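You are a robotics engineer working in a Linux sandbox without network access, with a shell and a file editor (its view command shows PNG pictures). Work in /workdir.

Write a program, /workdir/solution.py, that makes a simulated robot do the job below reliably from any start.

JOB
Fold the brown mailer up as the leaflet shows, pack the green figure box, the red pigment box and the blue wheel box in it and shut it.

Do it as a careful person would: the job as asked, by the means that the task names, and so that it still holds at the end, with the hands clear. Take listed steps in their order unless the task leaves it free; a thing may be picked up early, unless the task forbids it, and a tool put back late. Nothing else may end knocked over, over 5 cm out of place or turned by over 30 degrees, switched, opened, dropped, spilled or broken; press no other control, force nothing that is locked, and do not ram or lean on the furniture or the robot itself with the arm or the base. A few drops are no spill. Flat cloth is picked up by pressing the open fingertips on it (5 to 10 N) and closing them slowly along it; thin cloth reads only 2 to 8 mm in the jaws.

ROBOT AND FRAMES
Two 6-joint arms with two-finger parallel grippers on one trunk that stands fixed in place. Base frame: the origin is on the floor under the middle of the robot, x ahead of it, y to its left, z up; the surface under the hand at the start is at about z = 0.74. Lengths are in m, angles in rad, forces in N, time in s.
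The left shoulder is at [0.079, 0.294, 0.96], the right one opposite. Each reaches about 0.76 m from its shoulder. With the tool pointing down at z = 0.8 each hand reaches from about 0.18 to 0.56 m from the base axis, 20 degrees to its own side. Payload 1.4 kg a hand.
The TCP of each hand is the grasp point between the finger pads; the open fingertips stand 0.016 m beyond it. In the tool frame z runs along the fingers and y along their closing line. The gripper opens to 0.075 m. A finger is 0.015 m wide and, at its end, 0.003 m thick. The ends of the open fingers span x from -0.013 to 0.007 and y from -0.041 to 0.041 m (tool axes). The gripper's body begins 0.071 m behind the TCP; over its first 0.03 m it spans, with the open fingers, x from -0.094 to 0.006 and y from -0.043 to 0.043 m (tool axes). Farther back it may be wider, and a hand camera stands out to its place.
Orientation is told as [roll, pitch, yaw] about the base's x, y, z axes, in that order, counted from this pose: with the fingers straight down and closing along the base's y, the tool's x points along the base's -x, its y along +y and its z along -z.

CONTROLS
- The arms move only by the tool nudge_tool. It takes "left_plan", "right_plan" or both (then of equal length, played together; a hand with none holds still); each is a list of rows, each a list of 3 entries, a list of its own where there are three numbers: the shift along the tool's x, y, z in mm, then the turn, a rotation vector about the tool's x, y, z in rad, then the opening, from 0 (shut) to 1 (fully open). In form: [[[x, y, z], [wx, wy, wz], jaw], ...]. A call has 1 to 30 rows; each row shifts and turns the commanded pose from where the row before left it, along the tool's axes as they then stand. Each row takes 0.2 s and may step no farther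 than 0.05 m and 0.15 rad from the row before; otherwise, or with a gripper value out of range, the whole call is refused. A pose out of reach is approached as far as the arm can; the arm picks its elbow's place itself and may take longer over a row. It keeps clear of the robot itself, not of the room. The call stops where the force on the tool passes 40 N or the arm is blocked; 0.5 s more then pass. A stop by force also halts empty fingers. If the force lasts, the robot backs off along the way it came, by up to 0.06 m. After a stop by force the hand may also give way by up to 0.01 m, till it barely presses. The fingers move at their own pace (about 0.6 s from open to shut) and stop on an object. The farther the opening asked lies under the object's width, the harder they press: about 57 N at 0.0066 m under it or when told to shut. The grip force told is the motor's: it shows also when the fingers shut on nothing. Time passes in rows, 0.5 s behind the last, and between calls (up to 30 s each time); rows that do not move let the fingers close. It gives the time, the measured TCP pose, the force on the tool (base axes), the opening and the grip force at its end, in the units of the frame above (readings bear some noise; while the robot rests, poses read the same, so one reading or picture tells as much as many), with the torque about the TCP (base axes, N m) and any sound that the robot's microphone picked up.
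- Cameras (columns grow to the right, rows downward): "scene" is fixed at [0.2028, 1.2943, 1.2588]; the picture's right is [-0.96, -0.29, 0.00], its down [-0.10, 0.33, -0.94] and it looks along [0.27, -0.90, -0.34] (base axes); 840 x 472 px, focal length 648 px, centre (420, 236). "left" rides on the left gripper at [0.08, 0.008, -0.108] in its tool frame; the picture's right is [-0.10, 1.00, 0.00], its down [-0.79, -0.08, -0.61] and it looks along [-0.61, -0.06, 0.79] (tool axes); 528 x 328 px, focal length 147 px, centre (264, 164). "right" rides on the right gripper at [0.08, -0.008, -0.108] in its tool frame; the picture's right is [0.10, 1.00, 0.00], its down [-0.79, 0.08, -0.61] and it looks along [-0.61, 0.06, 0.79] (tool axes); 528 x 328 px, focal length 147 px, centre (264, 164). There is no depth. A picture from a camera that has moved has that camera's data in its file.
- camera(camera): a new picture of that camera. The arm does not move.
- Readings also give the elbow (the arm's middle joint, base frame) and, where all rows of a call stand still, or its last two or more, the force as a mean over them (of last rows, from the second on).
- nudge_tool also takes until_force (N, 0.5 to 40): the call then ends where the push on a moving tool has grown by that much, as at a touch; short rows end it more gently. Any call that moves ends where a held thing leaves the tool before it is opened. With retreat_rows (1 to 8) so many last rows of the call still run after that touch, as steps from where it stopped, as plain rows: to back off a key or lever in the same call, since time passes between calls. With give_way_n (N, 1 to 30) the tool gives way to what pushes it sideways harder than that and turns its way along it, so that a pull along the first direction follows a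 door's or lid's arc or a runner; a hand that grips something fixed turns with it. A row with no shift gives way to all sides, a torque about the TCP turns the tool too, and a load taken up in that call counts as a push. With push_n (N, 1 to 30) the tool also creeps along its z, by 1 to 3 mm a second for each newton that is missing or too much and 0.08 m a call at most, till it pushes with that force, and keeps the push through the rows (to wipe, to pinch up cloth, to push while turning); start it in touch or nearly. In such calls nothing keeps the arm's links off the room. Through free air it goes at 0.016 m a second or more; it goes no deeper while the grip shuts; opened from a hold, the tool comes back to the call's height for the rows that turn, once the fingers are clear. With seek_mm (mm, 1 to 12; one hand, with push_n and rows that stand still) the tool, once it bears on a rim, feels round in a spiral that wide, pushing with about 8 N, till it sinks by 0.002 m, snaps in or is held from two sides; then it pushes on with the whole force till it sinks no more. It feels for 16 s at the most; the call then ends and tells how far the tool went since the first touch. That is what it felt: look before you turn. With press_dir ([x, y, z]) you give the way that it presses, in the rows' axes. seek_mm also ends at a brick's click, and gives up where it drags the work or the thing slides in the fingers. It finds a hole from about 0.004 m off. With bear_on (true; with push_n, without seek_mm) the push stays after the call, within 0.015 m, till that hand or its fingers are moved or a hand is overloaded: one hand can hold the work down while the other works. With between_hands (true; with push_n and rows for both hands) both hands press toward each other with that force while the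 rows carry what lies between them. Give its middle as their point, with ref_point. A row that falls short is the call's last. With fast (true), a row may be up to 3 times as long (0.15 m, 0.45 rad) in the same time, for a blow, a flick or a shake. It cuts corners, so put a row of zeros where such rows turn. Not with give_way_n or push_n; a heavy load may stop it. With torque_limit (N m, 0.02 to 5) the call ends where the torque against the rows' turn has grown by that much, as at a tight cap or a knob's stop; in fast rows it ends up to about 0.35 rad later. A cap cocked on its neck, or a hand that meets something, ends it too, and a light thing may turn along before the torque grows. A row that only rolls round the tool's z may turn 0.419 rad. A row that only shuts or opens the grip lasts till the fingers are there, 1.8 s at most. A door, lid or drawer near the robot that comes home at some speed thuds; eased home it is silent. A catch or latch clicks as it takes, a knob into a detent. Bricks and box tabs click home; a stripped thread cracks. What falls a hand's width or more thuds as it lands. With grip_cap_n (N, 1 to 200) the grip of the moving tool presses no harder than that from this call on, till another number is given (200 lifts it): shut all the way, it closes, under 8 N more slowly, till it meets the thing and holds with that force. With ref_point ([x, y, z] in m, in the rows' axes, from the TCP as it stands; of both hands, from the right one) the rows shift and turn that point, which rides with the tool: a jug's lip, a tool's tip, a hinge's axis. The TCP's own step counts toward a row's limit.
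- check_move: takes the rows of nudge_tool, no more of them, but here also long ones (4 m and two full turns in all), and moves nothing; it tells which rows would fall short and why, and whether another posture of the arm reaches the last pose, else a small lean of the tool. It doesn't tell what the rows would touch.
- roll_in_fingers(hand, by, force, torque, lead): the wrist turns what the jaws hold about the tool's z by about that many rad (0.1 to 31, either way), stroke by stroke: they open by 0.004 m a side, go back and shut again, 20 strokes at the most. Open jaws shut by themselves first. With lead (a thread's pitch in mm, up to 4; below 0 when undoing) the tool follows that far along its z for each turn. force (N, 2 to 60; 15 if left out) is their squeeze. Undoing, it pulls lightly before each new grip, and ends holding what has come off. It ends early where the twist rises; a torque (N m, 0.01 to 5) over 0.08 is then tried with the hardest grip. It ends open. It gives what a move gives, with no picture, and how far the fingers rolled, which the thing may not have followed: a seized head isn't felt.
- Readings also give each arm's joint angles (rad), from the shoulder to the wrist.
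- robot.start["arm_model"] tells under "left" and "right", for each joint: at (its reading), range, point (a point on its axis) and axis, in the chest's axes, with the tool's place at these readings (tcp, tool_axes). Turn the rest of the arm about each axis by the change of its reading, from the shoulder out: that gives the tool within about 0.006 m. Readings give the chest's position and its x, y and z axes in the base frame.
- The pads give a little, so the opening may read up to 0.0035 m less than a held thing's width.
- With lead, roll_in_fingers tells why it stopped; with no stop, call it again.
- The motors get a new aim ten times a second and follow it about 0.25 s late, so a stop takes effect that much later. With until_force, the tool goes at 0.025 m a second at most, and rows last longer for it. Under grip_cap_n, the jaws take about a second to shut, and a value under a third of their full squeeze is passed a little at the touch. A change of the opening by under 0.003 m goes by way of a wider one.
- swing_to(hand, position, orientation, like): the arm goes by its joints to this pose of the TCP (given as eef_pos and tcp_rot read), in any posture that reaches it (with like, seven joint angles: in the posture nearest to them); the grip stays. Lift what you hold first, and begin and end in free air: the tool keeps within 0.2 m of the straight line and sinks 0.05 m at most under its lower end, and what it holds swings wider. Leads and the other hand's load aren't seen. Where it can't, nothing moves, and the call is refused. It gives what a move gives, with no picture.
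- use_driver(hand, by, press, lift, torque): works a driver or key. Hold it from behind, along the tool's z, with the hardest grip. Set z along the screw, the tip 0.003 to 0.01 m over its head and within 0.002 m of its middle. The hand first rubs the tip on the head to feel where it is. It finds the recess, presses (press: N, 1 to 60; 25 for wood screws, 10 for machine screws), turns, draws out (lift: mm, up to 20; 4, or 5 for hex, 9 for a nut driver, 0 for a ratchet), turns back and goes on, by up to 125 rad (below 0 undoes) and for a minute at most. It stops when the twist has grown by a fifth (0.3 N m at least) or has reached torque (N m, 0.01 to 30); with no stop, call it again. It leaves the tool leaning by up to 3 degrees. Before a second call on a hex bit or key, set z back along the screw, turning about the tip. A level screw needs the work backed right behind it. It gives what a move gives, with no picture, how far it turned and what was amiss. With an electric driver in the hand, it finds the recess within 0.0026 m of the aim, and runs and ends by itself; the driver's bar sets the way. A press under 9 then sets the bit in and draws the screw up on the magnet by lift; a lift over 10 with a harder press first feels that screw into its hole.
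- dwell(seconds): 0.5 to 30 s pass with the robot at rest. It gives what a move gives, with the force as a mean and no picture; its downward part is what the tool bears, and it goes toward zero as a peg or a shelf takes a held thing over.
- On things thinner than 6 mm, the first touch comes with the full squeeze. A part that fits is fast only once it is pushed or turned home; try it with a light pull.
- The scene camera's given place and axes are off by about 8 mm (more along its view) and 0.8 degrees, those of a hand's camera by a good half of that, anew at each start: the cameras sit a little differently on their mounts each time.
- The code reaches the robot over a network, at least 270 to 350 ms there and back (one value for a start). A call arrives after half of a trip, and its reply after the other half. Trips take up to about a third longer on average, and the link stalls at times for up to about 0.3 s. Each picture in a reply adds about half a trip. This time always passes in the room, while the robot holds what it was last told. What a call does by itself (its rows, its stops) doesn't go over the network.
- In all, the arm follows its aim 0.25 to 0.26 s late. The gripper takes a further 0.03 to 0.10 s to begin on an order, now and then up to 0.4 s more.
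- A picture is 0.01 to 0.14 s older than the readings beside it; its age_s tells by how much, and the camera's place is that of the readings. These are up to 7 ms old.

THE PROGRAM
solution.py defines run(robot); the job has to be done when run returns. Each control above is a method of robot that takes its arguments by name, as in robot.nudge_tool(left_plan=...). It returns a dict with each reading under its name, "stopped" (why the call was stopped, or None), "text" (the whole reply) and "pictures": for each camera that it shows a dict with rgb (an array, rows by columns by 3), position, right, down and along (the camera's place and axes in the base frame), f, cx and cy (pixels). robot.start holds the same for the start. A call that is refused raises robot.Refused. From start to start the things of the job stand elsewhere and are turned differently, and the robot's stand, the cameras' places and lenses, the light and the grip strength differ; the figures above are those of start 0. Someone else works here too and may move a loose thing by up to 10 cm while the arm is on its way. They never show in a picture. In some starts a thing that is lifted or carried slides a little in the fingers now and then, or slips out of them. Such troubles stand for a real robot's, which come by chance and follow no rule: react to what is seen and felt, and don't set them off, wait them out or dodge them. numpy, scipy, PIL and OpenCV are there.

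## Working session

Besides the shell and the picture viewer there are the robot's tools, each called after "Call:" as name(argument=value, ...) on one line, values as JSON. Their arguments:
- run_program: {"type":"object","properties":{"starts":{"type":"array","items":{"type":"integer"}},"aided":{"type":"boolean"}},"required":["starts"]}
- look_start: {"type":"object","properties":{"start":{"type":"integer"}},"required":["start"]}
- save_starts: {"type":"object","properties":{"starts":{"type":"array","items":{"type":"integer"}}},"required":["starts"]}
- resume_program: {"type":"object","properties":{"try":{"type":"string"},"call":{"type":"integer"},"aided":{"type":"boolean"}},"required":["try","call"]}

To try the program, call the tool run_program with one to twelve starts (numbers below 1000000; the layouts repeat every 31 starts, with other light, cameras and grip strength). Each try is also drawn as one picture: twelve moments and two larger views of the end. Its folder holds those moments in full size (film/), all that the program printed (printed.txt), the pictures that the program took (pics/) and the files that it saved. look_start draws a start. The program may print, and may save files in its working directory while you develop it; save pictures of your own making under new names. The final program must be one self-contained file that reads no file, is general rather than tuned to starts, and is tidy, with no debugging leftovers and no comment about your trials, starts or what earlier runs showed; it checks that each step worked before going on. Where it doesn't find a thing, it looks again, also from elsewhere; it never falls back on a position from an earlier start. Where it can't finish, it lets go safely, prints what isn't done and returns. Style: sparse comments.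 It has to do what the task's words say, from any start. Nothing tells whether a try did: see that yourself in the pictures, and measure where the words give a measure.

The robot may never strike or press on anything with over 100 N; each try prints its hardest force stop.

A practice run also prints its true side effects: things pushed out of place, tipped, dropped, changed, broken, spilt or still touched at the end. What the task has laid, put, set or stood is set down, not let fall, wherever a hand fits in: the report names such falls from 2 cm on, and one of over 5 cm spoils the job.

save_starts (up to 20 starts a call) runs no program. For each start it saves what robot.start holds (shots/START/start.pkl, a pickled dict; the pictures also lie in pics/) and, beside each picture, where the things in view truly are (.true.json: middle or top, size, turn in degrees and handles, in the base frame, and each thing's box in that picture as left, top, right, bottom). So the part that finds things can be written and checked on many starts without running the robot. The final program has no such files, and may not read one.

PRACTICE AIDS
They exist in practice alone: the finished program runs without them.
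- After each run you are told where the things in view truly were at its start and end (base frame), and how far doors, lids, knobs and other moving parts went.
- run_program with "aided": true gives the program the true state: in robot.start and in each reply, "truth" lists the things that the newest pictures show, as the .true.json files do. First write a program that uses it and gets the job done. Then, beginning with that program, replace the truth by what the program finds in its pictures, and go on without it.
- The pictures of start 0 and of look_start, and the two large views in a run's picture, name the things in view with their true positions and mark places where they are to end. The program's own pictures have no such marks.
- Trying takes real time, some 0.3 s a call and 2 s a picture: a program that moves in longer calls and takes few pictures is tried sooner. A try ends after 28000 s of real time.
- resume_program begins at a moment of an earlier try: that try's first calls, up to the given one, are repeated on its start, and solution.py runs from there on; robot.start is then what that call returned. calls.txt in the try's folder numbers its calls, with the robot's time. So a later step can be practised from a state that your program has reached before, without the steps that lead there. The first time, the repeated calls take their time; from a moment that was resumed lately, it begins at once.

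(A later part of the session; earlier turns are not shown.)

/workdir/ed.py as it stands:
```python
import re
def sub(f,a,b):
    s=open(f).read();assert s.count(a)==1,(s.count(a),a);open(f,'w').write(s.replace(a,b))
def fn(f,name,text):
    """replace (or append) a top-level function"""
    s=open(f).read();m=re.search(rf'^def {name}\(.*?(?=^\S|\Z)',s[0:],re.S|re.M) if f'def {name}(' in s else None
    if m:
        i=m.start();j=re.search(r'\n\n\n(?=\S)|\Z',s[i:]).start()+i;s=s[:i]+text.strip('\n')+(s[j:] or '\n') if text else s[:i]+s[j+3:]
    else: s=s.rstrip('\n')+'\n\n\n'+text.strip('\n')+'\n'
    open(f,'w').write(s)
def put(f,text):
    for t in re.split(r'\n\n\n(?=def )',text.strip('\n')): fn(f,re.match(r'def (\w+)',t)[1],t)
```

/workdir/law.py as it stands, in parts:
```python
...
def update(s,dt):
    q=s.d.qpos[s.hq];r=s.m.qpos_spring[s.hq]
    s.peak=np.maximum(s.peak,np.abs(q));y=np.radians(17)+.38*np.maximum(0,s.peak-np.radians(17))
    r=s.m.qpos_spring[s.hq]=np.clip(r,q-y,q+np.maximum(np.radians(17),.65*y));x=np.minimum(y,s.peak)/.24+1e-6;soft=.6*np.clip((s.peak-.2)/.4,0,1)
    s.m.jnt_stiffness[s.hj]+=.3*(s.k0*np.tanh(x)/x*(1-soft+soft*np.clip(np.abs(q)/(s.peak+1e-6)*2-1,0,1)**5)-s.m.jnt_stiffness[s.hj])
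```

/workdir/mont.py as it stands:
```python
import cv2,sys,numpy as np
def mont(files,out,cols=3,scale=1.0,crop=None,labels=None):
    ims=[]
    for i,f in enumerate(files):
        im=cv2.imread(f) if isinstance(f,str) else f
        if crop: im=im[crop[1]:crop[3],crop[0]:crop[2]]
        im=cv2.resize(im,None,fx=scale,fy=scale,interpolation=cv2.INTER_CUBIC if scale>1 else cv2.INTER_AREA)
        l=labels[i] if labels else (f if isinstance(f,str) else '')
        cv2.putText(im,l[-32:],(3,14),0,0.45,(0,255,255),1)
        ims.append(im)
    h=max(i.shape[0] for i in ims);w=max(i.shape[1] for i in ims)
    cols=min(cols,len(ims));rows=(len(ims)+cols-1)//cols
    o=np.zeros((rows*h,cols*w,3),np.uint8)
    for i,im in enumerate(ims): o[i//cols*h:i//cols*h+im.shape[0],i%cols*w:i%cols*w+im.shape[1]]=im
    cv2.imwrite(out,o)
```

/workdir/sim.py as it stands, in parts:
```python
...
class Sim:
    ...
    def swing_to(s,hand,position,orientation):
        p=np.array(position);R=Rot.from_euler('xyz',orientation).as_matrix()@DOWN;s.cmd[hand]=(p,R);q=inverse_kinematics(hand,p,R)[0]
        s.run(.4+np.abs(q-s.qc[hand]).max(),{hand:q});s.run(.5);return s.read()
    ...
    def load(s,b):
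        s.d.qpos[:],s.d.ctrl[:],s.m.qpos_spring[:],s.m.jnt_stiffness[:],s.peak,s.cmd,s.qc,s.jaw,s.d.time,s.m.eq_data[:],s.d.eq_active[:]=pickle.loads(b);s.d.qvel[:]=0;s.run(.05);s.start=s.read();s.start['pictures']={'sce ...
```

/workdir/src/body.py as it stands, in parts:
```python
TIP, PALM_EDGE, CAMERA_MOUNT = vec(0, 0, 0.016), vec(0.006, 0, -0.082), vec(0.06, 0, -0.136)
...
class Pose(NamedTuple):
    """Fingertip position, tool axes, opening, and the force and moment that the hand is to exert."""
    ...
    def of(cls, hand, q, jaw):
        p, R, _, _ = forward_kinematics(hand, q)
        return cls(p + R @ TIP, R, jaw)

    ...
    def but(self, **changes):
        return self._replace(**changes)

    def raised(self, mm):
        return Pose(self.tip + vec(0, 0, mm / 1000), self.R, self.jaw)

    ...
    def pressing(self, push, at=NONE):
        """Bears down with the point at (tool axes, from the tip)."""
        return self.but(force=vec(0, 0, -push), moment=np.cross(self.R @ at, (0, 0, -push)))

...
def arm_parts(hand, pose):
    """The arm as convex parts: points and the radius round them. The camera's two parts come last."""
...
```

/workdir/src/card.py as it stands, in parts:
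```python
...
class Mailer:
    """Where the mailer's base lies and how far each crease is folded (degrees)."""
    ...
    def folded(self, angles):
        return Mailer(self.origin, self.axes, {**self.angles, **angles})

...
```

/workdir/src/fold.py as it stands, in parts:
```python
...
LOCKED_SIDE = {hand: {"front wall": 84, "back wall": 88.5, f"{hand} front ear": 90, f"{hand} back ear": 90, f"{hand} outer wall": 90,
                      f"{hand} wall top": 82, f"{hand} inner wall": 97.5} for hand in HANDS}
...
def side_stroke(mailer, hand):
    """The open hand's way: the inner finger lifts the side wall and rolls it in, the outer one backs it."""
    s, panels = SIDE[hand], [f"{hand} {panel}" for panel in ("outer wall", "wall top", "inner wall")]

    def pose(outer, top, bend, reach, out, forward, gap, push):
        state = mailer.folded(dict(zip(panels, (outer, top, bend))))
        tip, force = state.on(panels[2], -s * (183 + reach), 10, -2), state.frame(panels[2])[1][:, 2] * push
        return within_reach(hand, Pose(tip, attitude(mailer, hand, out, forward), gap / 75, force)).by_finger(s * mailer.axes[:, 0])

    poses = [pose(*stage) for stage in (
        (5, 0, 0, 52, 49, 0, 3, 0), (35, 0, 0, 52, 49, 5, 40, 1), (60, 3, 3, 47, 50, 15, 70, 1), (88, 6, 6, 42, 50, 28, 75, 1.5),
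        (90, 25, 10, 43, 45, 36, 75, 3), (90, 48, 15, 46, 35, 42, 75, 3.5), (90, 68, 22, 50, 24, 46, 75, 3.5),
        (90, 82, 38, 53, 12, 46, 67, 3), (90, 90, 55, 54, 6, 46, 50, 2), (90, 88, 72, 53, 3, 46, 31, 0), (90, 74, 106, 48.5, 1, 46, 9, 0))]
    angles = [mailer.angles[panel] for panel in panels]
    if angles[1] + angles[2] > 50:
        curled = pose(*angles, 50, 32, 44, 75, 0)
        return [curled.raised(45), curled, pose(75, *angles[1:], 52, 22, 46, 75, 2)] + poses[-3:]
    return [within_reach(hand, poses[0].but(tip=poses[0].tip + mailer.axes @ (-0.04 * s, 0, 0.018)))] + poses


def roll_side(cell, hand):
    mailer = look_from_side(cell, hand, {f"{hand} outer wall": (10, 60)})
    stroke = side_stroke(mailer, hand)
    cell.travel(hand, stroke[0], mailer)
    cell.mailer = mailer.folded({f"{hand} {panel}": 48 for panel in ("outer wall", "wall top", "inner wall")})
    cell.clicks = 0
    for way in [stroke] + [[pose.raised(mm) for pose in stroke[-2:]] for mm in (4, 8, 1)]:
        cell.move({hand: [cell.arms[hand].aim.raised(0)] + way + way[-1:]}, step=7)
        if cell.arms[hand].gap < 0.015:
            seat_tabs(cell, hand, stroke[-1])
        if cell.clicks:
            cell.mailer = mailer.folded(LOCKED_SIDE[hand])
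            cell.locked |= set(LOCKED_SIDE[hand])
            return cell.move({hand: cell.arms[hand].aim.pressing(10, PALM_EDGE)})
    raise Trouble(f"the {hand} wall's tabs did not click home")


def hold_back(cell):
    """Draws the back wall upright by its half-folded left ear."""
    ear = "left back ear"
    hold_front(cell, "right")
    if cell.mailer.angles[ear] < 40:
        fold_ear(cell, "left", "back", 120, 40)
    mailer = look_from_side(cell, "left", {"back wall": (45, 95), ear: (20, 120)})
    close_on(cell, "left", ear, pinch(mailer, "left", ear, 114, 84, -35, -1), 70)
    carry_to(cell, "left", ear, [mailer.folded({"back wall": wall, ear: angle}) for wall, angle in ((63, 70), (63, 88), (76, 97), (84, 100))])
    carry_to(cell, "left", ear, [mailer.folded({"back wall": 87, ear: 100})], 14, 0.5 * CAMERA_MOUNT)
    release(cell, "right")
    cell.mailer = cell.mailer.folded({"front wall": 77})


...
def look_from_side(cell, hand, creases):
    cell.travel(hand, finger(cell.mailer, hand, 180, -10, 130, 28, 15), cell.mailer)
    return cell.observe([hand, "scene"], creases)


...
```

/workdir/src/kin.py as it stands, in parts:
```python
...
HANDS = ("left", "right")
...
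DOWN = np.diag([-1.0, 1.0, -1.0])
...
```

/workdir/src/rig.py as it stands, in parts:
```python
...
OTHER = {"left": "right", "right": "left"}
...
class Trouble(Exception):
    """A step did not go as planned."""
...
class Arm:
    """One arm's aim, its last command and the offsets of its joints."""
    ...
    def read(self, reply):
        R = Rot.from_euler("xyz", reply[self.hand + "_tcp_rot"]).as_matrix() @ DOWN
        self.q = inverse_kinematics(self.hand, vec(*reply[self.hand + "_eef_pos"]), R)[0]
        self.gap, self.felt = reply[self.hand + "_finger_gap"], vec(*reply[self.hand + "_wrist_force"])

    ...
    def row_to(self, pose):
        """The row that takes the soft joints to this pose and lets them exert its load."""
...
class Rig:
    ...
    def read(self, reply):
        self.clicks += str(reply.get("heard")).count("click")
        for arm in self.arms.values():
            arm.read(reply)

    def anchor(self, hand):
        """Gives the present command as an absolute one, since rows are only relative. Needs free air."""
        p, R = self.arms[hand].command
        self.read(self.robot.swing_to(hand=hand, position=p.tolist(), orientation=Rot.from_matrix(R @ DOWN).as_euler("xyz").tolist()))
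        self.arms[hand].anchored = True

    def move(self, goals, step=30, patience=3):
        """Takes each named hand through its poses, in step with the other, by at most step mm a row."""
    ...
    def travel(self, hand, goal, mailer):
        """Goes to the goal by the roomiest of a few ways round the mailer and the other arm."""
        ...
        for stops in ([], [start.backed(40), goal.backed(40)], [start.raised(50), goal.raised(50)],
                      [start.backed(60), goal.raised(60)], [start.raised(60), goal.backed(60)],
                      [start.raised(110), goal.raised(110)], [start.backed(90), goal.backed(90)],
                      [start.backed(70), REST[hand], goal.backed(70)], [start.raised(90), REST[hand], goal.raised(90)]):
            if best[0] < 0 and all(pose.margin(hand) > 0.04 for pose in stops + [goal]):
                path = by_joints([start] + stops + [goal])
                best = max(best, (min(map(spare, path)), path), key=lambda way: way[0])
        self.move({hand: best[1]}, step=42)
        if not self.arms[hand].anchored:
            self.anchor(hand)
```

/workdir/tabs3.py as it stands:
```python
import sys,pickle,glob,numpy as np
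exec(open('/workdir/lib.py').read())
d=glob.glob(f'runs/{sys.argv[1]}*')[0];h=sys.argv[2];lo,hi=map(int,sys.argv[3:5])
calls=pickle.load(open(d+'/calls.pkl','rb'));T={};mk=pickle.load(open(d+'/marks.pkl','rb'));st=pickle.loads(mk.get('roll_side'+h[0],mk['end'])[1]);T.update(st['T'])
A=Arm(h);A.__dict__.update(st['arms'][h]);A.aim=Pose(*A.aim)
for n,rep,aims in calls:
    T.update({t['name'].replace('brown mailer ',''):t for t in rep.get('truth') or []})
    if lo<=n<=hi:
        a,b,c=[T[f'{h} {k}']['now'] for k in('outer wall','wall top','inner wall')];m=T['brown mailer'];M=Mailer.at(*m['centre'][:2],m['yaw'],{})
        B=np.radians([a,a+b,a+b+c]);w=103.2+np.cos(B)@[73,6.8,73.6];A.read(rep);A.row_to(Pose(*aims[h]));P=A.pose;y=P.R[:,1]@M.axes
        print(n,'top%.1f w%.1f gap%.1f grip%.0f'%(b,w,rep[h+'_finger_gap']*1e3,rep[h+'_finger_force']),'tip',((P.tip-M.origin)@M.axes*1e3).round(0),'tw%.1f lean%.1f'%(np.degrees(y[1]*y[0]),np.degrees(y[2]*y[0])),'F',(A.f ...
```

```bash
cd /workdir && cat > /tmp/a.py <<'E'
import pickle,numpy as np
exec(open('/workdir/lib.py').read())
N='hand j4 motor fore f f f f palm stalk cam'.split()
def near(R,L):
    best=min((cdist(a,b).min()-ra-rb,N[i],N[j]) for i,(a,ra) in enumerate(arm_parts('right',R)) for j,(b,rb) in enumerate(arm_parts('left',L)))
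    return '%.0f %s-%s'%(best[0]*1e3,*best[1:])
def cmd(A,p): A.row_to(p);P,R=A.command;return Pose(P+R@TIP,R,p.jaw)
for d,n0 in (('095_start106',262),('095_start107',263),('095_start108',298),('095_start109',264),('092_start101',262)):
    st=pickle.loads(pickle.load(open(f'runs/{d}/marks.pkl','rb'))['roll_sider'][1]);A={}
    for h in HANDS: A[h]=Arm(h);A[h].__dict__.update(st['arms'][h]);A[h].aim=Pose(*A[h].aim)
    n,rep,aims=[x for x in pickle.load(open(f'runs/{d}/calls.pkl','rb')) if x[0]==n0][0]
    for h in HANDS: A[h].read(rep)
    L,R=Pose(*aims['left']),Pose(*aims['right']).raised(0);Lr,Rr=[Pose.of(h,A[h].q,0) for h in HANDS];Lc=cmd(A['left'],L)
    print(d,Mailer(*st['M']).place*[1e3,1e3,1],'aim',near(R,L),'read',near(Rr,Lr),'| cmd vs Lread',[near(cmd(A['right'],R.pressing(f,PALM_EDGE)),Lr) for f in (0,5,10,20)],'| vs Lcmd',[near(cmd(A['right'],R.pressing(f,PALM_EDGE)),Lc)[:3] for f in (0,5,10,20)])
E
python /tmp/a.py; awk '/== roll_sider/{p=1} p' runs/095_start108/log.txt | grep TXT | cut -c1-170 | head -8
```

```text
095_start106 [460.4  66.2 -87.7] aim 9 motor-motor read 5 motor-motor | cmd vs Lread ['2 motor-motor', '1 motor-motor', '6 motor-motor', '27 motor-motor'] | vs Lcmd ['23 ', '21 ', '16 ', '21 ']
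095_start107 [446.9  71.4 -90. ] aim 8 motor-motor read 6 motor-motor | cmd vs Lread ['2 motor-motor', '2 motor-motor', '7 motor-motor', '27 motor-motor'] | vs Lcmd ['25 ', '21 ', '16 ', '22 ']
095_start108 [464.8  66.6 -86.9] aim 12 motor-motor read 0 motor-motor | cmd vs Lread ['-3 motor-motor', '-3 motor-motor', '5 motor-motor', '28 motor-motor'] | vs Lcmd ['26 ', '19 ', '14 ', '21 ']
095_start109 [438.5  72.1 -92.1] aim 9 motor-motor read 6 motor-motor | cmd vs Lread ['4 motor-motor', '6 motor-motor', '12 motor-motor', '33 motor-motor'] | vs Lcmd ['29 ', '22 ', '20 ', '29 ']
092_start101 [462.9  63.4 -89.5] aim 6 motor-motor read 8 motor-motor | cmd vs Lread ['3 motor-motor', '3 motor-motor', '9 motor-motor', '31 motor-motor'] | vs Lcmd ['24 ', '18 ', '14 ', '23 ']
 TXT stopped in row 23 (right hand): the held thing left the tool; the commanded pose is now the measured one
 TXT stopped in row 2 (right hand): the arm was blocked; the commanded pose is now the measured one
 TXT stopped in row 3 (right hand): the arm was blocked; the commanded pose is now the measured one
 TXT stopped in row 8 (right hand): the held thing left the tool; the commanded pose is now the measured one
```

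```bash
cd /workdir && cat src/shut.py src/pack.py
```

```text
LID_PLACE = vec(0.41, 0.0, -90)


def wing_stroke(mailer, hand, end=172):
    """The fingertip's way from behind a lid wing round to its front, folding it flat on the lid."""
    wing = hand + " lid wing"
    angles, outs, forwards = np.transpose(((0, 58, 2), (45, 50, 30), (90, 42, 46), (135, 25, 56), (172, 10, 58)))

    def behind(angle, w=142, gap=5):
        state = mailer.folded({wing: angle})
        R = attitude(mailer, hand, np.interp(angle, angles, outs), np.interp(angle, angles, forwards))
        push = state.frame(wing)[1][:, 2] * np.interp(angle, (0, 50, 150, 172), (0, 2.5, 3, 6)) * (gap == 5)
        return within_reach(hand, Pose(state.on(wing, -SIDE[hand] * w, 209, -gap), R, force=push))

    start = mailer.angles[wing]
    return [behind(start, 180, 20), behind(start, 146, 16)] + [behind(angle) for angle in np.linspace(start, end, 11)]


def look_at_lid(cell, hand, creases):
    cell.travel(hand, finger(cell.mailer, hand, 190, 0, 175, 45, 20), cell.mailer)
    return cell.observe([hand, "scene"], creases, mm=10)


def hold_lid(cell):
    """The right hand takes the lid at its corner, stands it upright and turns the tray square to the robot."""
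    mailer = look_at_lid(cell, "right", {"lid": (-50, 30)})
    close_on(cell, "right", "lid", pinch(mailer, "right", "lid", 68, 241, -25, -1), 60)
    stages = ((mailer.place, -5), (LID_PLACE, 0), (LID_PLACE, 20), (LID_PLACE, -3))
    carry_to(cell, "right", "lid", [Mailer.at(*place, mailer.angles).folded({"lid": lid}) for place, lid in stages], push=3)
    carry_to(cell, "right", "lid", [cell.mailer], push=6)


def hold_tuck(cell, hand):
    mailer = look_at_lid(cell, hand, {"tuck flap": (-15, 75)})
    pose = pinch(mailer, hand, "tuck flap", 66, 292, -12, -1)
    close_on(cell, hand, "tuck flap", pose)
    cell.move({hand: pose.pressing(7)})


def fold_wing(cell, hand):
    wing = hand + " lid wing"
    mailer = look_at_lid(cell, hand, {wing: (-20, 110)})
    for enough in (85, 83, 80):
        stroke = wing_stroke(mailer, hand)
        cell.travel(hand, stroke[0], mailer)
        cell.move({hand: stroke + [stroke[-1].raised(0), stroke[-2].backed(70)]}, step=10)
        check_hold(cell, OTHER[hand])
        cell.mailer = mailer.folded({wing: 90})
        mailer = look_at_lid(cell, hand, {wing: (0, 100)})
        if mailer.angles[wing] > enough:
            return
    raise Trouble(f"the {wing} does not stay folded")


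def bend_tuck(cell, hand):
    """Creases the held tuck flap; with the lid leaning back, the push down keeps the tray from tipping."""
    mailer = cell.mailer
    stages = ((-14, 9), (-29, 27), (-32, 104), (-24, 75), (0, 62))
    carry_to(cell, hand, "tuck flap", [mailer.folded({"lid": lid, "tuck flap": tuck}) for lid, tuck in stages], push=10)
    release(cell, hand)


def fold_lid_flaps(cell):
    hold_lid(cell)
    if cell.mailer.angles["left lid wing"] < 85:
        fold_wing(cell, "left")
    hold_tuck(cell, "left")
    release(cell, "right")
    if cell.mailer.angles["right lid wing"] < 85:
        fold_wing(cell, "right")
    rest(cell, ["right"])
    bend_tuck(cell, "left")
    rest(cell, ["left"])


def on_tuck(mailer, lid, tuck, gap=5):
    tip = mailer.folded({"lid": lid, "tuck flap": tuck}).on("tuck flap", 0, 299, -gap)
    return within_reach("right", Pose(tip, attitude(mailer, "right", 32, np.interp(lid + tuck, (70, 120, 170), (25, 35, 52)))))


def on_lid(mailer, lid, along, push=0.0, drag=0.0, gap=4):
    state = mailer.folded({"lid": lid})
    force = state.frame("lid")[1] @ vec(0, drag, push)
    return within_reach("left", Pose(state.on("lid", 0, 134 + along, -gap), attitude(mailer, "left", 40, 2), force=force))


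def steered(arm, pose):
    """The pose with the force added that the fingertip has been lacking so far."""
    return pose.but(force=np.clip(arm.aim.force + 200 * (arm.aim.tip - arm.pose.tip), -7, 7))


def watch_tuck(cell, lid, tuck):
    cell.mailer = cell.mailer.folded({"lid": lid, "tuck flap": tuck})
    return cell.observe(["left", "right", "scene"], {"lid": (20, 85), "tuck flap": (40, 125)}, mm=10)


def turn_tuck_under(cell):
    """The right fingertip draws the lid halfway down and bends the tuck flap under; the left keeps the tray from sliding."""
    mailer = look_at_lid(cell, "right", {"lid": (-20, 70), "tuck flap": (0, 90)})
    start = mailer.angles["lid"], mailer.angles["tuck flap"]
    lid = max(start[0], 42)
    cell.travel("right", on_tuck(mailer, *start, gap=30), mailer)
    cell.move({"right": [on_tuck(mailer, *stage).pressing(1) for stage in np.linspace(start, (lid, start[1] + 12), 5)]}, step=8)
    cell.mailer = mailer.folded({"lid": lid, "tuck flap": start[1] + 12})
    cell.travel("left", on_lid(mailer, lid, 14, gap=25), cell.mailer)
    cell.move({"left": [on_lid(mailer, lid, 12), on_lid(mailer, lid, 12, 3.5, -1)]}, step=8)
    lid = max(lid - 6, 42)
    for tucks in ((80, 92, 102, 108), (108, 110), (112, 114)):
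        for tuck in tucks:
            cell.move({"right": steered(cell.arms["right"], on_tuck(mailer, lid, tuck)), "left": on_lid(mailer, lid + 2, 12, 5.5)}, step=8)
        mailer = watch_tuck(cell, lid, 105)
        if mailer.angles["tuck flap"] > 100:
            return mailer
    raise Trouble("the tuck flap did not bend under")


def shut_lid(cell):
    """Lowers the lid with the tuck flap held bent until it is behind the front wall, then presses it home."""
    mailer = turn_tuck_under(cell)
    for lid, along in zip(np.linspace(min(mailer.angles["lid"], 52), 65, 5)[1:], (20, 32, 44, 54)):
        cell.move({"right": steered(cell.arms["right"], on_tuck(mailer, lid, 108)), "left": on_lid(mailer, lid, along, 4.3, 2.5)}, step=6)
    mailer = watch_tuck(cell, 65, 105)
    if mailer.on("tuck flap", 0, 320) @ mailer.axes[:, 1] < mailer.on("front wall", 0, -134) @ mailer.axes[:, 1]:
        raise Trouble("the tuck flap is not behind the front wall")
    cell.move({"right": [on_tuck(mailer, 65, 100), on_tuck(mailer, 60, 95, gap=12)],
               "left": [on_lid(mailer, 72, 54, 6, 1), on_lid(mailer, 80, 54, 8)]}, step=6)
    cell.move({"right": cell.arms["right"].aim.raised(40), "left": [on_lid(mailer, 90, 54, 11)] * 3}, step=8)
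    lift_off(cell, "left", 40)
    cell.mailer = mailer.folded({"lid": 90, "tuck flap": 90})
    rest(cell, ["left"])
    if look_at_lid(cell, "right", {"lid": (20, 95), "tuck flap": (0, 100)}).angles["lid"] < 83:
        raise Trouble("the lid did not stay shut")
    rest(cell)


PACKING_PLACE = vec(0.412, -0.02, -112)


def over_tray(mailer, u, v, z, tilt, jaw):
    return box_grip(vec(*mailer.point(u, v, 0)[:2], mailer.place[2] + 180), tilt, jaw).raised(z)


def lies_in_tray(cell, name):
    cell.travel("right", over_tray(cell.mailer, -25, -10, 100, 10, 1.0), cell.mailer)
    view = cell.picture("right")
    spots = np.array([cell.mailer.point(u, v, 35) for u in range(-90, 91, 4) for v in range(-56, 57, 4)])
    return box_colour(name, view.sample(view.log, view.project(spots))).sum() * 16 > 0.2 * np.prod(BOXES[name])


def pack_box(cell, name, floor):
    """Carries a box round the lid and sets it down in the middle of the tray, floor mm above the table."""
    tilt = pick_box(cell, name, locate_boxes(cell, [name])[name], (10, 20, 30))
    jaw = cell.arms["right"].aim.jaw
    cell.travel("right", over_tray(cell.mailer, 225, 40, 65, tilt, jaw), cell.mailer)
    if holds_box(cell, name):
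        cell.move({"right": [over_tray(cell.mailer, u, -10, 92, tilt, jaw) for u in (170, 15)]}, step=24)
    if holds_box(cell, name):
        down = over_tray(cell.observe(["right", "scene"]), 15, -2, floor, tilt, jaw)
        free = down.but(jaw=(BOXES[name][1] + 7) / 75)
        cell.move({"right": [down.raised(90 - floor), down, down.pressing(2), free, free, free, free.raised(100 - floor)]}, step=10)


def pack_boxes(cell):
    rest(cell)
    hold_side(cell, "left", PACKING_PLACE)
    release(cell, "left", 70)
    rest(cell, ["left"])
    look_from_side(cell, "right", {})
    for name in BOXES:
        for _ in range(3):
            if name not in cell.packed and not lies_in_tray(cell, name):
                pack_box(cell, name, 3 + BOX_HEIGHT * len(cell.packed))
            elif name not in cell.packed:
                cell.packed.append(name)
        if name not in cell.packed:
            raise Trouble(f"the {name} is not in the tray")
```

```bash
cd /workdir && cp -r src bak/src_105
python - <<'E'
from ed import *
sub('src/fold.py',"(90, 90, 55, 54, 6, 46, 50, 2), (90, 88, 72, 53, 3, 46, 31, 0), (90, 74, 106, 48.5, 1, 46, 9, 0))]","(90, 90, 55, 53, 7, 47, 50, 2), (90, 88, 72, 47, 5, 50, 31, 0), (90, 74, 106, 43, 1, 50, 9.3, 0))]")
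put('src/fold.py','''
def roll_side(cell, hand):
    mailer = look_from_side(cell, hand, {f"{hand} outer wall": (10, 60)})
    *stroke, shut = side_stroke(mailer, hand)
    cell.travel(hand, stroke[0], mailer)
    cell.mailer = mailer.folded({f"{hand} {panel}": 48 for panel in ("outer wall", "wall top", "inner wall")})
    cell.move({hand: stroke}, step=7)
    cell.clicks, holding = 0, cell.arms[OTHER[hand]].aim
    for lift in (2, 6, 0, 10, 4, -3, 8, 2):
        try:
            seat_tabs(cell, hand, stroke[-1], shut.raised(lift))
        except Trouble:
            cell.move({OTHER[hand]: holding})
        if cell.clicks:
            cell.mailer = mailer.folded(LOCKED_SIDE[hand])
            cell.locked |= set(LOCKED_SIDE[hand])
            return cell.move({hand: cell.arms[hand].aim.pressing(10, PALM_EDGE)})
    raise Trouble(f"the {hand} wall's tabs did not click home")


def seat_tabs(cell, hand, ajar, shut):
    """Creases the wall's top with the palm, squeezes the tabs over their slots, presses and lets the wall slip home."""
    cell.move({hand: [ajar.raised(5)] * 2}, step=7)
    with suppress(cell.robot.Refused):
        cell.anchor(hand)
    cell.move({hand: [ajar.pressing(17, PALM_EDGE)] * 3}, step=7)
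    cell.move({hand: [ajar.raised(3)] * 2}, step=7)
    cell.move({hand: [shut] * 4 + [shut.pressing(20, PALM_EDGE)] * 5}, step=5)
    cell.move({hand: [cell.arms[hand].aim.but(jaw=0.19)] * 3})
''')
sub('src/rig.py','''        p, R = self.arms[hand].command
        self.read(self.robot.swing_to(hand=hand, position=p.tolist(), orientation=Rot.from_matrix(R @ DOWN).as_euler("xyz").tolist()))
        self.arms[hand].anchored = True''','''        p, R = self.arms[hand].command
        if not self.arms[hand].anchored:
            self.read(self.robot.swing_to(hand=hand, position=p.tolist(), orientation=Rot.from_matrix(R @ DOWN).as_euler("xyz").tolist()))
        self.arms[hand].anchored = True''')
sub('src/rig.py','''        if not self.arms[hand].anchored:
            self.anchor(hand)''','''        self.anchor(hand)''')
E
grep -n "anchor" src/*.py | grep -v dev; ./x 'roll_side(c,"right")' -r 095_start108:roll_sider
```

```text
src/fold.py:266:        cell.anchor(hand)
src/prep.py:52:        cell.anchor(hand)
src/rig.py:27:        self.q = self.gap = self.felt = self.aim = self.command = self.anchored = None
src/rig.py:49:        self.command, self.anchored = forward_kinematics(self.hand, self.q)[:2], False
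src/rig.py:81:    def anchor(self, hand):
src/rig.py:84:        if not self.arms[hand].anchored:
src/rig.py:86:        self.arms[hand].anchored = True
src/rig.py:147:        self.anchor(hand)
resume 095_start108 292
```

```bash
cd /workdir && cat src/prep.py
```

```text
WORK_PLACE = vec(0.378, 0.068, -127)
WORK_EDGE, PARKING_LINE = -0.262, -0.325


def within_reach(hand, pose, least=0):
    """The pose, leaning away from the shoulder as far as the reach demands."""
    axis = unit(np.cross(pose.tip - vec(0.06, 0.3 * SIDE[hand], 0), (0, 0, 1)))
    for lean in range(least, 57, 2):
        leant = pose.but(R=turn(axis * np.radians(lean)) @ pose.R)
        if leant.margin(hand) > 0.12:
            break
    return leant


def leaning(hand, point, heading=0.0, least=0):
    return within_reach(hand, Pose(point, rot("z", heading) @ DOWN), least)


def rest(cell, hands=HANDS):
    for hand in hands:
        cell.travel(hand, REST[hand], cell.mailer)


def locate_blank(cell, cameras=("scene", "left", "right")):
    views = [cell.picture(name) for name in cameras]
    cell.expect(find_blank(views), 20, 5)
    if cell.fit(views, (30, 20, 12, 8, 5, 3, 3), learn=True) < 0.6:
        raise Trouble("the flat mailer was not found")


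def calibrate(cell, count, seed):
    """Learns the arms' errors by looking at the flat blank from many postures."""
    random = np.random.default_rng(seed)
    for hand in HANDS:
        side, other, seen = SIDE[hand], arm_points(OTHER[hand], REST[OTHER[hand]]), 0
        while seen < count:
            x, y, z, lean, tilt, heading = random.uniform((0.3, 0.0, 0.8, -35, -10, -75), (0.55, 0.18, 0.92, 55, 45, 50))
            pose = Pose(vec(x, 0.6 * cell.mailer.origin[1] + side * y, z),
                        rot("x", -side * lean) @ rot("y", -tilt) @ rot("z", side * heading) @ DOWN, 0.5)
            if pose.margin(hand) > 0.2 and min(clearances(hand, pose, cell.mailer, other).values()) > 45:
                cell.travel(hand, pose, cell.mailer)
                if cell.fit([cell.picture(hand)], (20, 12, 8, 5, 3, 3), learn=True) < 0.6:
                    locate_blank(cell)
                seen += 1
        rest(cell, [hand])


def survey(cell):
    for hand in HANDS:
        cell.anchor(hand)
    cell.move(REST)
    locate_blank(cell)
    calibrate(cell, 6, 1)


def locate_boxes(cell, names):
    places = {}
    for x, y in ((0.5, -0.16), (0.34, -0.16), (0.6, -0.05), (0.6, -0.28), (0.45, 0.05), (0.3, -0.3)):
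        cell.travel("right", leaning("right", vec(x, y, 0.93), least=24).but(jaw=1.0), cell.mailer)
        for camera in ("right", "scene"):
            view = cell.picture(camera)
            found = {name: find_box(view, name) for name in names if name not in places}
            places.update({name: place for name, place in found.items() if place is not None})
            if len(places) == len(names):
                return places
    raise Trouble("not found: " + ", ".join(name for name in names if name not in places))


def box_grip(place, tilt, jaw=1.0):
    return Pose(vec(*place[:2], TABLE + 0.005), rot("z", place[2]) @ rot("y", -tilt) @ DOWN, jaw)


def choose_grip(cell, place, tilts):
    """The heading and tilt at which the right hand can take a box across its width, or None."""
    options = []
    for heading in (place[2], place[2] + 180):
        for tilt in tilts:
            pose = box_grip(vec(*place[:2], heading), tilt)
            margin = min(pose.raised(mm).margin("right") for mm in (0, 70))
            room = clearances("right", pose, cell.mailer)
            if margin > 0.07 and room["trunk"] > 20:
                squeeze = max(0, *(-gap if name == "room" else 4 * (8 - gap) for name, gap in room.items() if name != "table"))
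                options.append((abs(tilt) + 2 * squeeze - 40 * min(margin, 0.3), heading, tilt))
    return min(options)[1:] if options else None


def pull_box(cell, place):
    """Draws a box nearer with a fingertip pressed on it."""
    way = vec(0.4, -0.22, 0) - vec(*place[:2], 0)
    way *= min(1, 0.14 / np.linalg.norm(way))
    heading = np.degrees(np.arctan2(place[1] + 0.3, place[0] - 0.06)) - 90
    start, end = (leaning("right", vec(*place[:2], TABLE + 0.019) + shift, heading) for shift in (0, way))
    press = vec(0, 0, -5)
    cell.travel("right", start.raised(35), cell.mailer)
    cell.move({"right": [start, start.but(force=press), end.but(force=press + 3 * unit(way)), end, end.raised(50)]}, step=10)


def pick_box(cell, name, place, tilts):
    """Lifts a box with one of these tilts of the hand, and returns the tilt."""
    width = BOXES[name][1]
    for _ in range(8):
        grip = choose_grip(cell, place, tilts)
        if grip is None:
            pull_box(cell, place)
            place = locate_boxes(cell, [name])[name]
            continue
        heading, tilt = grip
        cell.travel("right", box_grip(vec(*place[:2], heading), tilt).raised(65), cell.mailer)
        near = find_box(cell.picture("right"), name)
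        if near is None:
            near = locate_boxes(cell, [name])[name]
            cell.travel("right", box_grip(vec(*place[:2], heading), tilt).raised(65), cell.mailer)
        near[2] = heading + (near[2] - heading + 90) % 180 - 90
        pose = box_grip(near, tilt)
        if np.linalg.norm((near - place)[:2]) > 0.02 or abs(near[2] - heading) > 15 or pose.margin("right") < 0.04:
            place = near
            continue
        shut = pose.but(jaw=(width - 9) / 75)
        cell.move({"right": [pose.raised(25), pose, pose, shut, shut, shut, shut.raised(50)]}, step=12)
        if holds_box(cell, name):
            cell.picked_at = shut
            return tilt
        cell.move({"right": [shut, pose, pose, pose.raised(60)]}, step=12)
        place = locate_boxes(cell, [name])[name]
    raise Trouble(f"the {name} could not be picked up")


def holds_box(cell, name):
    return -5 < cell.arms["right"].gap * 1000 - BOXES[name][1] < 4


def parking_place(name, places, nearest):
    """A free place for a box beside the work area."""
    def gap(place):
        own = np.float32(footprint(place, vec(*BOXES[name]) + (0, 30)) * 1000)
        rims = [np.linspace(a, b, 8) for other in places if other != name
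                for corners in [footprint(places[other], vec(*BOXES[other]) + (0, 30)) * 1000] for a in corners for b in corners]
        return min(-cv2.pointPolygonTest(own, tuple(point), True) for point in np.vstack(rims))

    options = [vec(x, PARKING_LINE, 0) for x in np.arange(nearest + BOXES[name][0] / 2000, 0.67, 0.01)]
    return max(options, key=lambda place: min(gap(place), 10) - 10 * place[0])


def clear_boxes(cell):
    """Moves the boxes out of the area that the folding needs."""
    for _ in range(7):
        places = locate_boxes(cell, BOXES)
        outlines = {name: footprint(places[name], BOXES[name]) for name in BOXES}
        waiting = [name for name in BOXES if outlines[name][:, 1].max() > WORK_EDGE]
        if not waiting:
            return
        name = min(waiting, key=lambda name: np.linalg.norm(places[name][:2] - (0.35, -0.35)))
        nearest = np.clip(min(outline[:, 0].min() for outline in outlines.values()), 0.26, 0.31)
        goal = parking_place(name, places, nearest)
        tilts = [tilt for tilt in range(-20, 41, 10) if min(box_grip(goal, tilt).raised(mm).margin("right") for mm in (0, 60)) > 0.07]
        tilt = pick_box(cell, name, places[name], tilts)
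        down, free = box_grip(goal, tilt, cell.arms["right"].aim.jaw), box_grip(goal, tilt)
        cell.travel("right", down.raised(50), cell.mailer)
        cell.move({"right": [down, down, free, free, free.raised(60)] if holds_box(cell, name) else free.raised(60)}, step=12)


def drag_paths(cell, goal):
    """For two fingertips pressed on the blank: their poses while it slides to the goal, or None."""
    stages = [Mailer.at(*place) for place in np.linspace(cell.mailer.place, goal, 5)]
    swing = np.linspace(-0.5, 0.5, 5) * (goal[2] - cell.mailer.place[2])
    spots = [(u, v) for u in (-70, 0, 70) for v in range(-100, 281, 48)] + [(u, v) for u in (-220, -140, 140, 220) for v in (-30, 30)]
    options = {hand: [] for hand in HANDS}
    for hand in HANDS:
        for spot in spots:
            points = np.array([stage.point(*spot, 4) for stage in stages])
            if points[:, 0].min() > 0.335 and np.linalg.norm(points[:, :2] - (0.06, 0.3 * SIDE[hand]), axis=1).max() < 0.585:
                options[hand].append(points)
    middle = np.array([stage.point(0, 60, 4) for stage in stages])
    pairs = [(np.linalg.norm((a + b) / 2 - middle, axis=1).max() - 2 * min((a - b)[:, 1].min(), 0.22), i, j)
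             for i, a in enumerate(options["left"]) for j, b in enumerate(options["right"]) if (a - b)[:, 1].min() > 0.13]
    for _, *chosen in sorted(pairs)[:5]:
        paths = {hand: [leaning(hand, point, heading, 15) for point, heading in zip(options[hand][i], swing)]
                 for hand, i in zip(HANDS, chosen)}
        if all(clearances("left", a, cell.mailer, arm_points("right", b))["other arm"] > 15 for a, b in zip(*paths.values())):
            return paths
    return None


def drag(cell, paths, push=7):
    press = vec(0, 0, -push)
    for hand in HANDS:
        cell.travel(hand, paths[hand][0].raised(30), cell.mailer)
    cell.move({hand: [path[0], path[0].but(force=press)]
               + [b.but(force=press + 0.6 * push * unit(b.tip - a.tip + 1e-9)) for a, b in zip(path, path[1:])]
               for hand, path in paths.items()}, step=10)
    for _ in range(3):
        lags = {hand: (paths[hand][-1].tip - arm.pose.tip) * (1, 1, 0) for hand, arm in cell.arms.items()}
        if max(map(np.linalg.norm, lags.values())) > 0.004:
            cell.move({hand: arm.aim.but(tip=arm.aim.tip + np.clip(lags[hand], -0.012, 0.012)) for hand, arm in cell.arms.items()}, step=5)
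    cell.move({hand: [arm.pose.but(force=press, jaw=0.0), path[-1].raised(10), path[-1].raised(70)]
               for (hand, path), arm in zip(paths.items(), cell.arms.values())}, step=15)


def place_blank(cell):
    """Slides and turns the flat blank to the work place; wide turns are made further left, away from the boxes."""
    for _ in range(12):
        rest(cell)
        locate_blank(cell)
        place = cell.mailer.place
        way = WORK_PLACE - place
        way[2] = (way[2] + 200) % 360 - 200
        if np.linalg.norm(way[:2]) < 0.012 and abs(way[2]) < 3.5:
            return calibrate(cell, 9, 2)
        if abs(way[2]) > 50:
            way[2] = np.sign(way[2]) * 45
            way[:2] = vec(0.44, 0.09) - Mailer.at(*place[:2], place[2] + way[2]).point(0, 70, 0)[:2]
        paths = next(filter(None, (drag_paths(cell, place + way * share) for share in (1, 0.7, 0.45, 0.25))), None)
        if paths is None:
            raise Trouble("the mailer is out of reach")
        drag(cell, paths)
    raise Trouble("the mailer would not slide into place")
```

Call:
resume_program(try="095_start108", call=292, aided=true)

```text
start 108: the program ran to its end; ended at 694 s after 13 calls; force stops 0; side effects: mailer front is still touched; mailer left back ear is still touched; mailer right roll is still touched; picture: runs/106_start108/film.png
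truly, at the start (base frame, m): brown mailer middle [0.331, 0.085, 0.741], turned -91.0 degrees; green figure box middle [0.295, -0.243, 0.748], turned 88.0 degrees; brown mailer inside top [0.335, 0.085, 0.743], turned -91.0 degrees; red pigment box middle [0.463, -0.302, 0.748], turned 167.0 degrees; blue wheel box middle [0.529, -0.156, 0.748], turned 33.0 degrees; brown mailer right inner wall middle [0.326, -0.134, 0.741], turned to 0.0 degrees (shut 90.0, open 0.0); brown mailer right wall top middle [0.327, -0.094, 0.741], turned to 0.0 degrees (shut 90.0, open 0.0); brown mailer right outer wall middle [0.328, -0.055, 0.741], turned to 0.0 degrees (shut 90.0, open 0.0); brown mailer front wall middle [0.233, 0.088, 0.741], turned to 0.0 degrees (shut 90.0, open 0.0); brown mailer right back ear middle [0.425, -0.045, 0.741], turned to 0.0 degrees (shut 90.0, open 0.0); brown mailer right front ear middle [0.231, -0.04, 0.741], turned to -0.0 degrees (shut 90.0, open 0.0); brown mailer left front ear middle [0.237, 0.215, 0.741], turned to -0.0 degrees (shut 90.0, open 0.0); brown mailer left outer wall middle [0.334, 0.225, 0.741], turned to 0.0 degrees (shut 90.0, open 0.0); brown mailer back wall middle [0.429, 0.083, 0.741], turned to -0.0 degrees (shut 90.0, open 0.0); brown mailer left wall top middle [0.335, 0.265, 0.741], turned to 0.0 degrees (shut 90.0, open 0.0); brown mailer right lid wing middle [0.523, -0.039, 0.741], turned to 0.0 degrees (shut 90.0, open 0.0)
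truly, at the end (base frame, m): brown mailer middle [0.465, 0.058, 0.741], turned -88.0 degrees; green figure box middle [0.316, -0.332, 0.748], turned -1.0 degrees; brown mailer inside top [0.469, 0.058, 0.743], turned -88.0 degrees; red pigment box middle [0.431, -0.332, 0.748], turned 179.0 degrees; blue wheel box middle [0.53, -0.331, 0.748], turned -1.0 degrees; brown mailer left back ear middle [0.499, 0.145, 0.776], turned to 120.0 degrees (shut 90.0, open 0.0); brown mailer right inner wall middle [0.468, -0.038, 0.779], turned to 96.8 degrees (shut 90.0, open 0.0); brown mailer right outer wall middle [0.468, -0.045, 0.778], turned to 89.7 degrees (shut 90.0, open 0.0); brown mailer right front ear middle [0.435, -0.043, 0.776], turned to 89.6 degrees (shut 90.0, open 0.0); brown mailer right wall top middle [0.468, -0.042, 0.815], turned to 82.6 degrees (shut 90.0, open 0.0); brown mailer right back ear middle [0.501, -0.041, 0.776], turned to 89.6 degrees (shut 90.0, open 0.0); brown mailer left outer wall middle [0.46, 0.198, 0.742], turned to 0.5 degrees (shut 90.0, open 0.0); brown mailer back wall middle [0.525, 0.06, 0.778], turned to 91.0 degrees (shut 90.0, open 0.0); brown mailer left wall top middle [0.458, 0.238, 0.742], turned to 1.1 degrees (shut 90.0, open 0.0); brown mailer left front ear middle [0.399, 0.184, 0.777], turned to 0.5 degrees (shut 90.0, open 0.0); brown mailer left lid wing middle [0.55, 0.181, 0.867], turned to 0.1 degrees (shut 90.0, open 0.0)
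truly, parts that move: brown mailer right inner wall turns from 90 (shut) to 0 (open) degrees: 0 at the start, 0 to 110.6 on the way, 96.8 at the end; brown mailer right wall top turns from 90 (shut) to 0 (open) degrees: 0 at the start, 0 to 82.6 on the way, 82.6 at the end; brown mailer right outer wall turns from 90 (shut) to 0 (open) degrees: 0 at the start, 0 to 90 on the way, 89.7 at the end; brown mailer front wall turns from 90 (shut) to 0 (open) degrees: 0 at the start, 0 to 90.5 on the way, 90.5 at the end; brown mailer right back ear turns from 90 (shut) to 0 (open) degrees: 0 at the start, -28 to 163.7 on the way, 89.6 at the end; brown mailer right front ear turns from 90 (shut) to 0 (open) degrees: -0 at the start, -0 to 170.2 on the way, 89.6 at the end; brown mailer left front ear turns from 90 (shut) to 0 (open) degrees: -0 at the start, -0 to 0.7 on the way, 0.5 at the end; brown mailer left outer wall turns from 90 (shut) to 0 (open) degrees: 0 at the start, 0 to 2.3 on the way, 0.5 at the end
```

```bash
cd /workdir && python tabs3.py 106_ right 0 999; grep TXT runs/106_*/log.txt
```

```text
293 top1.2 w234.4 gap0.0 grip38 tip [172.  -6. 132.] tw0.9 lean-23.7 F [-0. -2.  0.] cmd-0  
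296 top1.2 w234.4 gap2.0 grip0 tip [269.  16.  31.] tw0.6 lean-28.4 F [-0. -1.  1.] cmd-0  
297 top4.8 w108.5 gap74.6 grip0 tip [128.  11.  93.] tw0.4 lean-28.2 F [ 2.  2. -0.] cmd0  
298 top68.1 w65.4 gap31.0 grip1 tip [81. 16. 36.] tw1.0 lean-5.7 F [-1.  1. -0.] cmd-0  
299 top67.9 w64.9 gap31.0 grip0 tip [81. 16. 37.] tw1.1 lean-5.5 F [-1.  3.  0.] cmd-0  
300 top77.3 w66.4 gap30.7 grip0 tip [79. 14. 36.] tw1.7 lean-5.9 F [-0. -1. 18.] cmd17  
301 top77.1 w66.5 gap30.7 grip0 tip [83. 13. 33.] tw1.3 lean-5.3 F [-0.  0.  0.] cmd-0  
302 top69.5 w97.0 gap9.2 grip8 tip [86. 17. 40.] tw1.4 lean-1.9 F [-0.  1. -1.] cmd20  he held thing left t
303 top73.1 w96.8 gap9.2 grip9 tip [87. 14. 36.] tw1.4 lean-1.5 F [-2.  3. 14.] cmd20  
304 top82.6 w95.7 gap14.2 grip0 tip [85. 13. 35.] tw1.1 lean-2.0 F [-1.  2. 15.] cmd20 click, click 
305 top82.6 w95.7 gap14.2 grip0 tip [86. 13. 34.] tw0.8 lean-2.1 F [-1.  1.  8.] cmd10  
 TXT stopped in row 5 (right hand): the held thing left the tool; the commanded pose is now the measured one
 TXT heard: click, click
```

```bash
cd /workdir; ./x 'chain(c,0,99,tries=3)'
```

```text
(no output)
```

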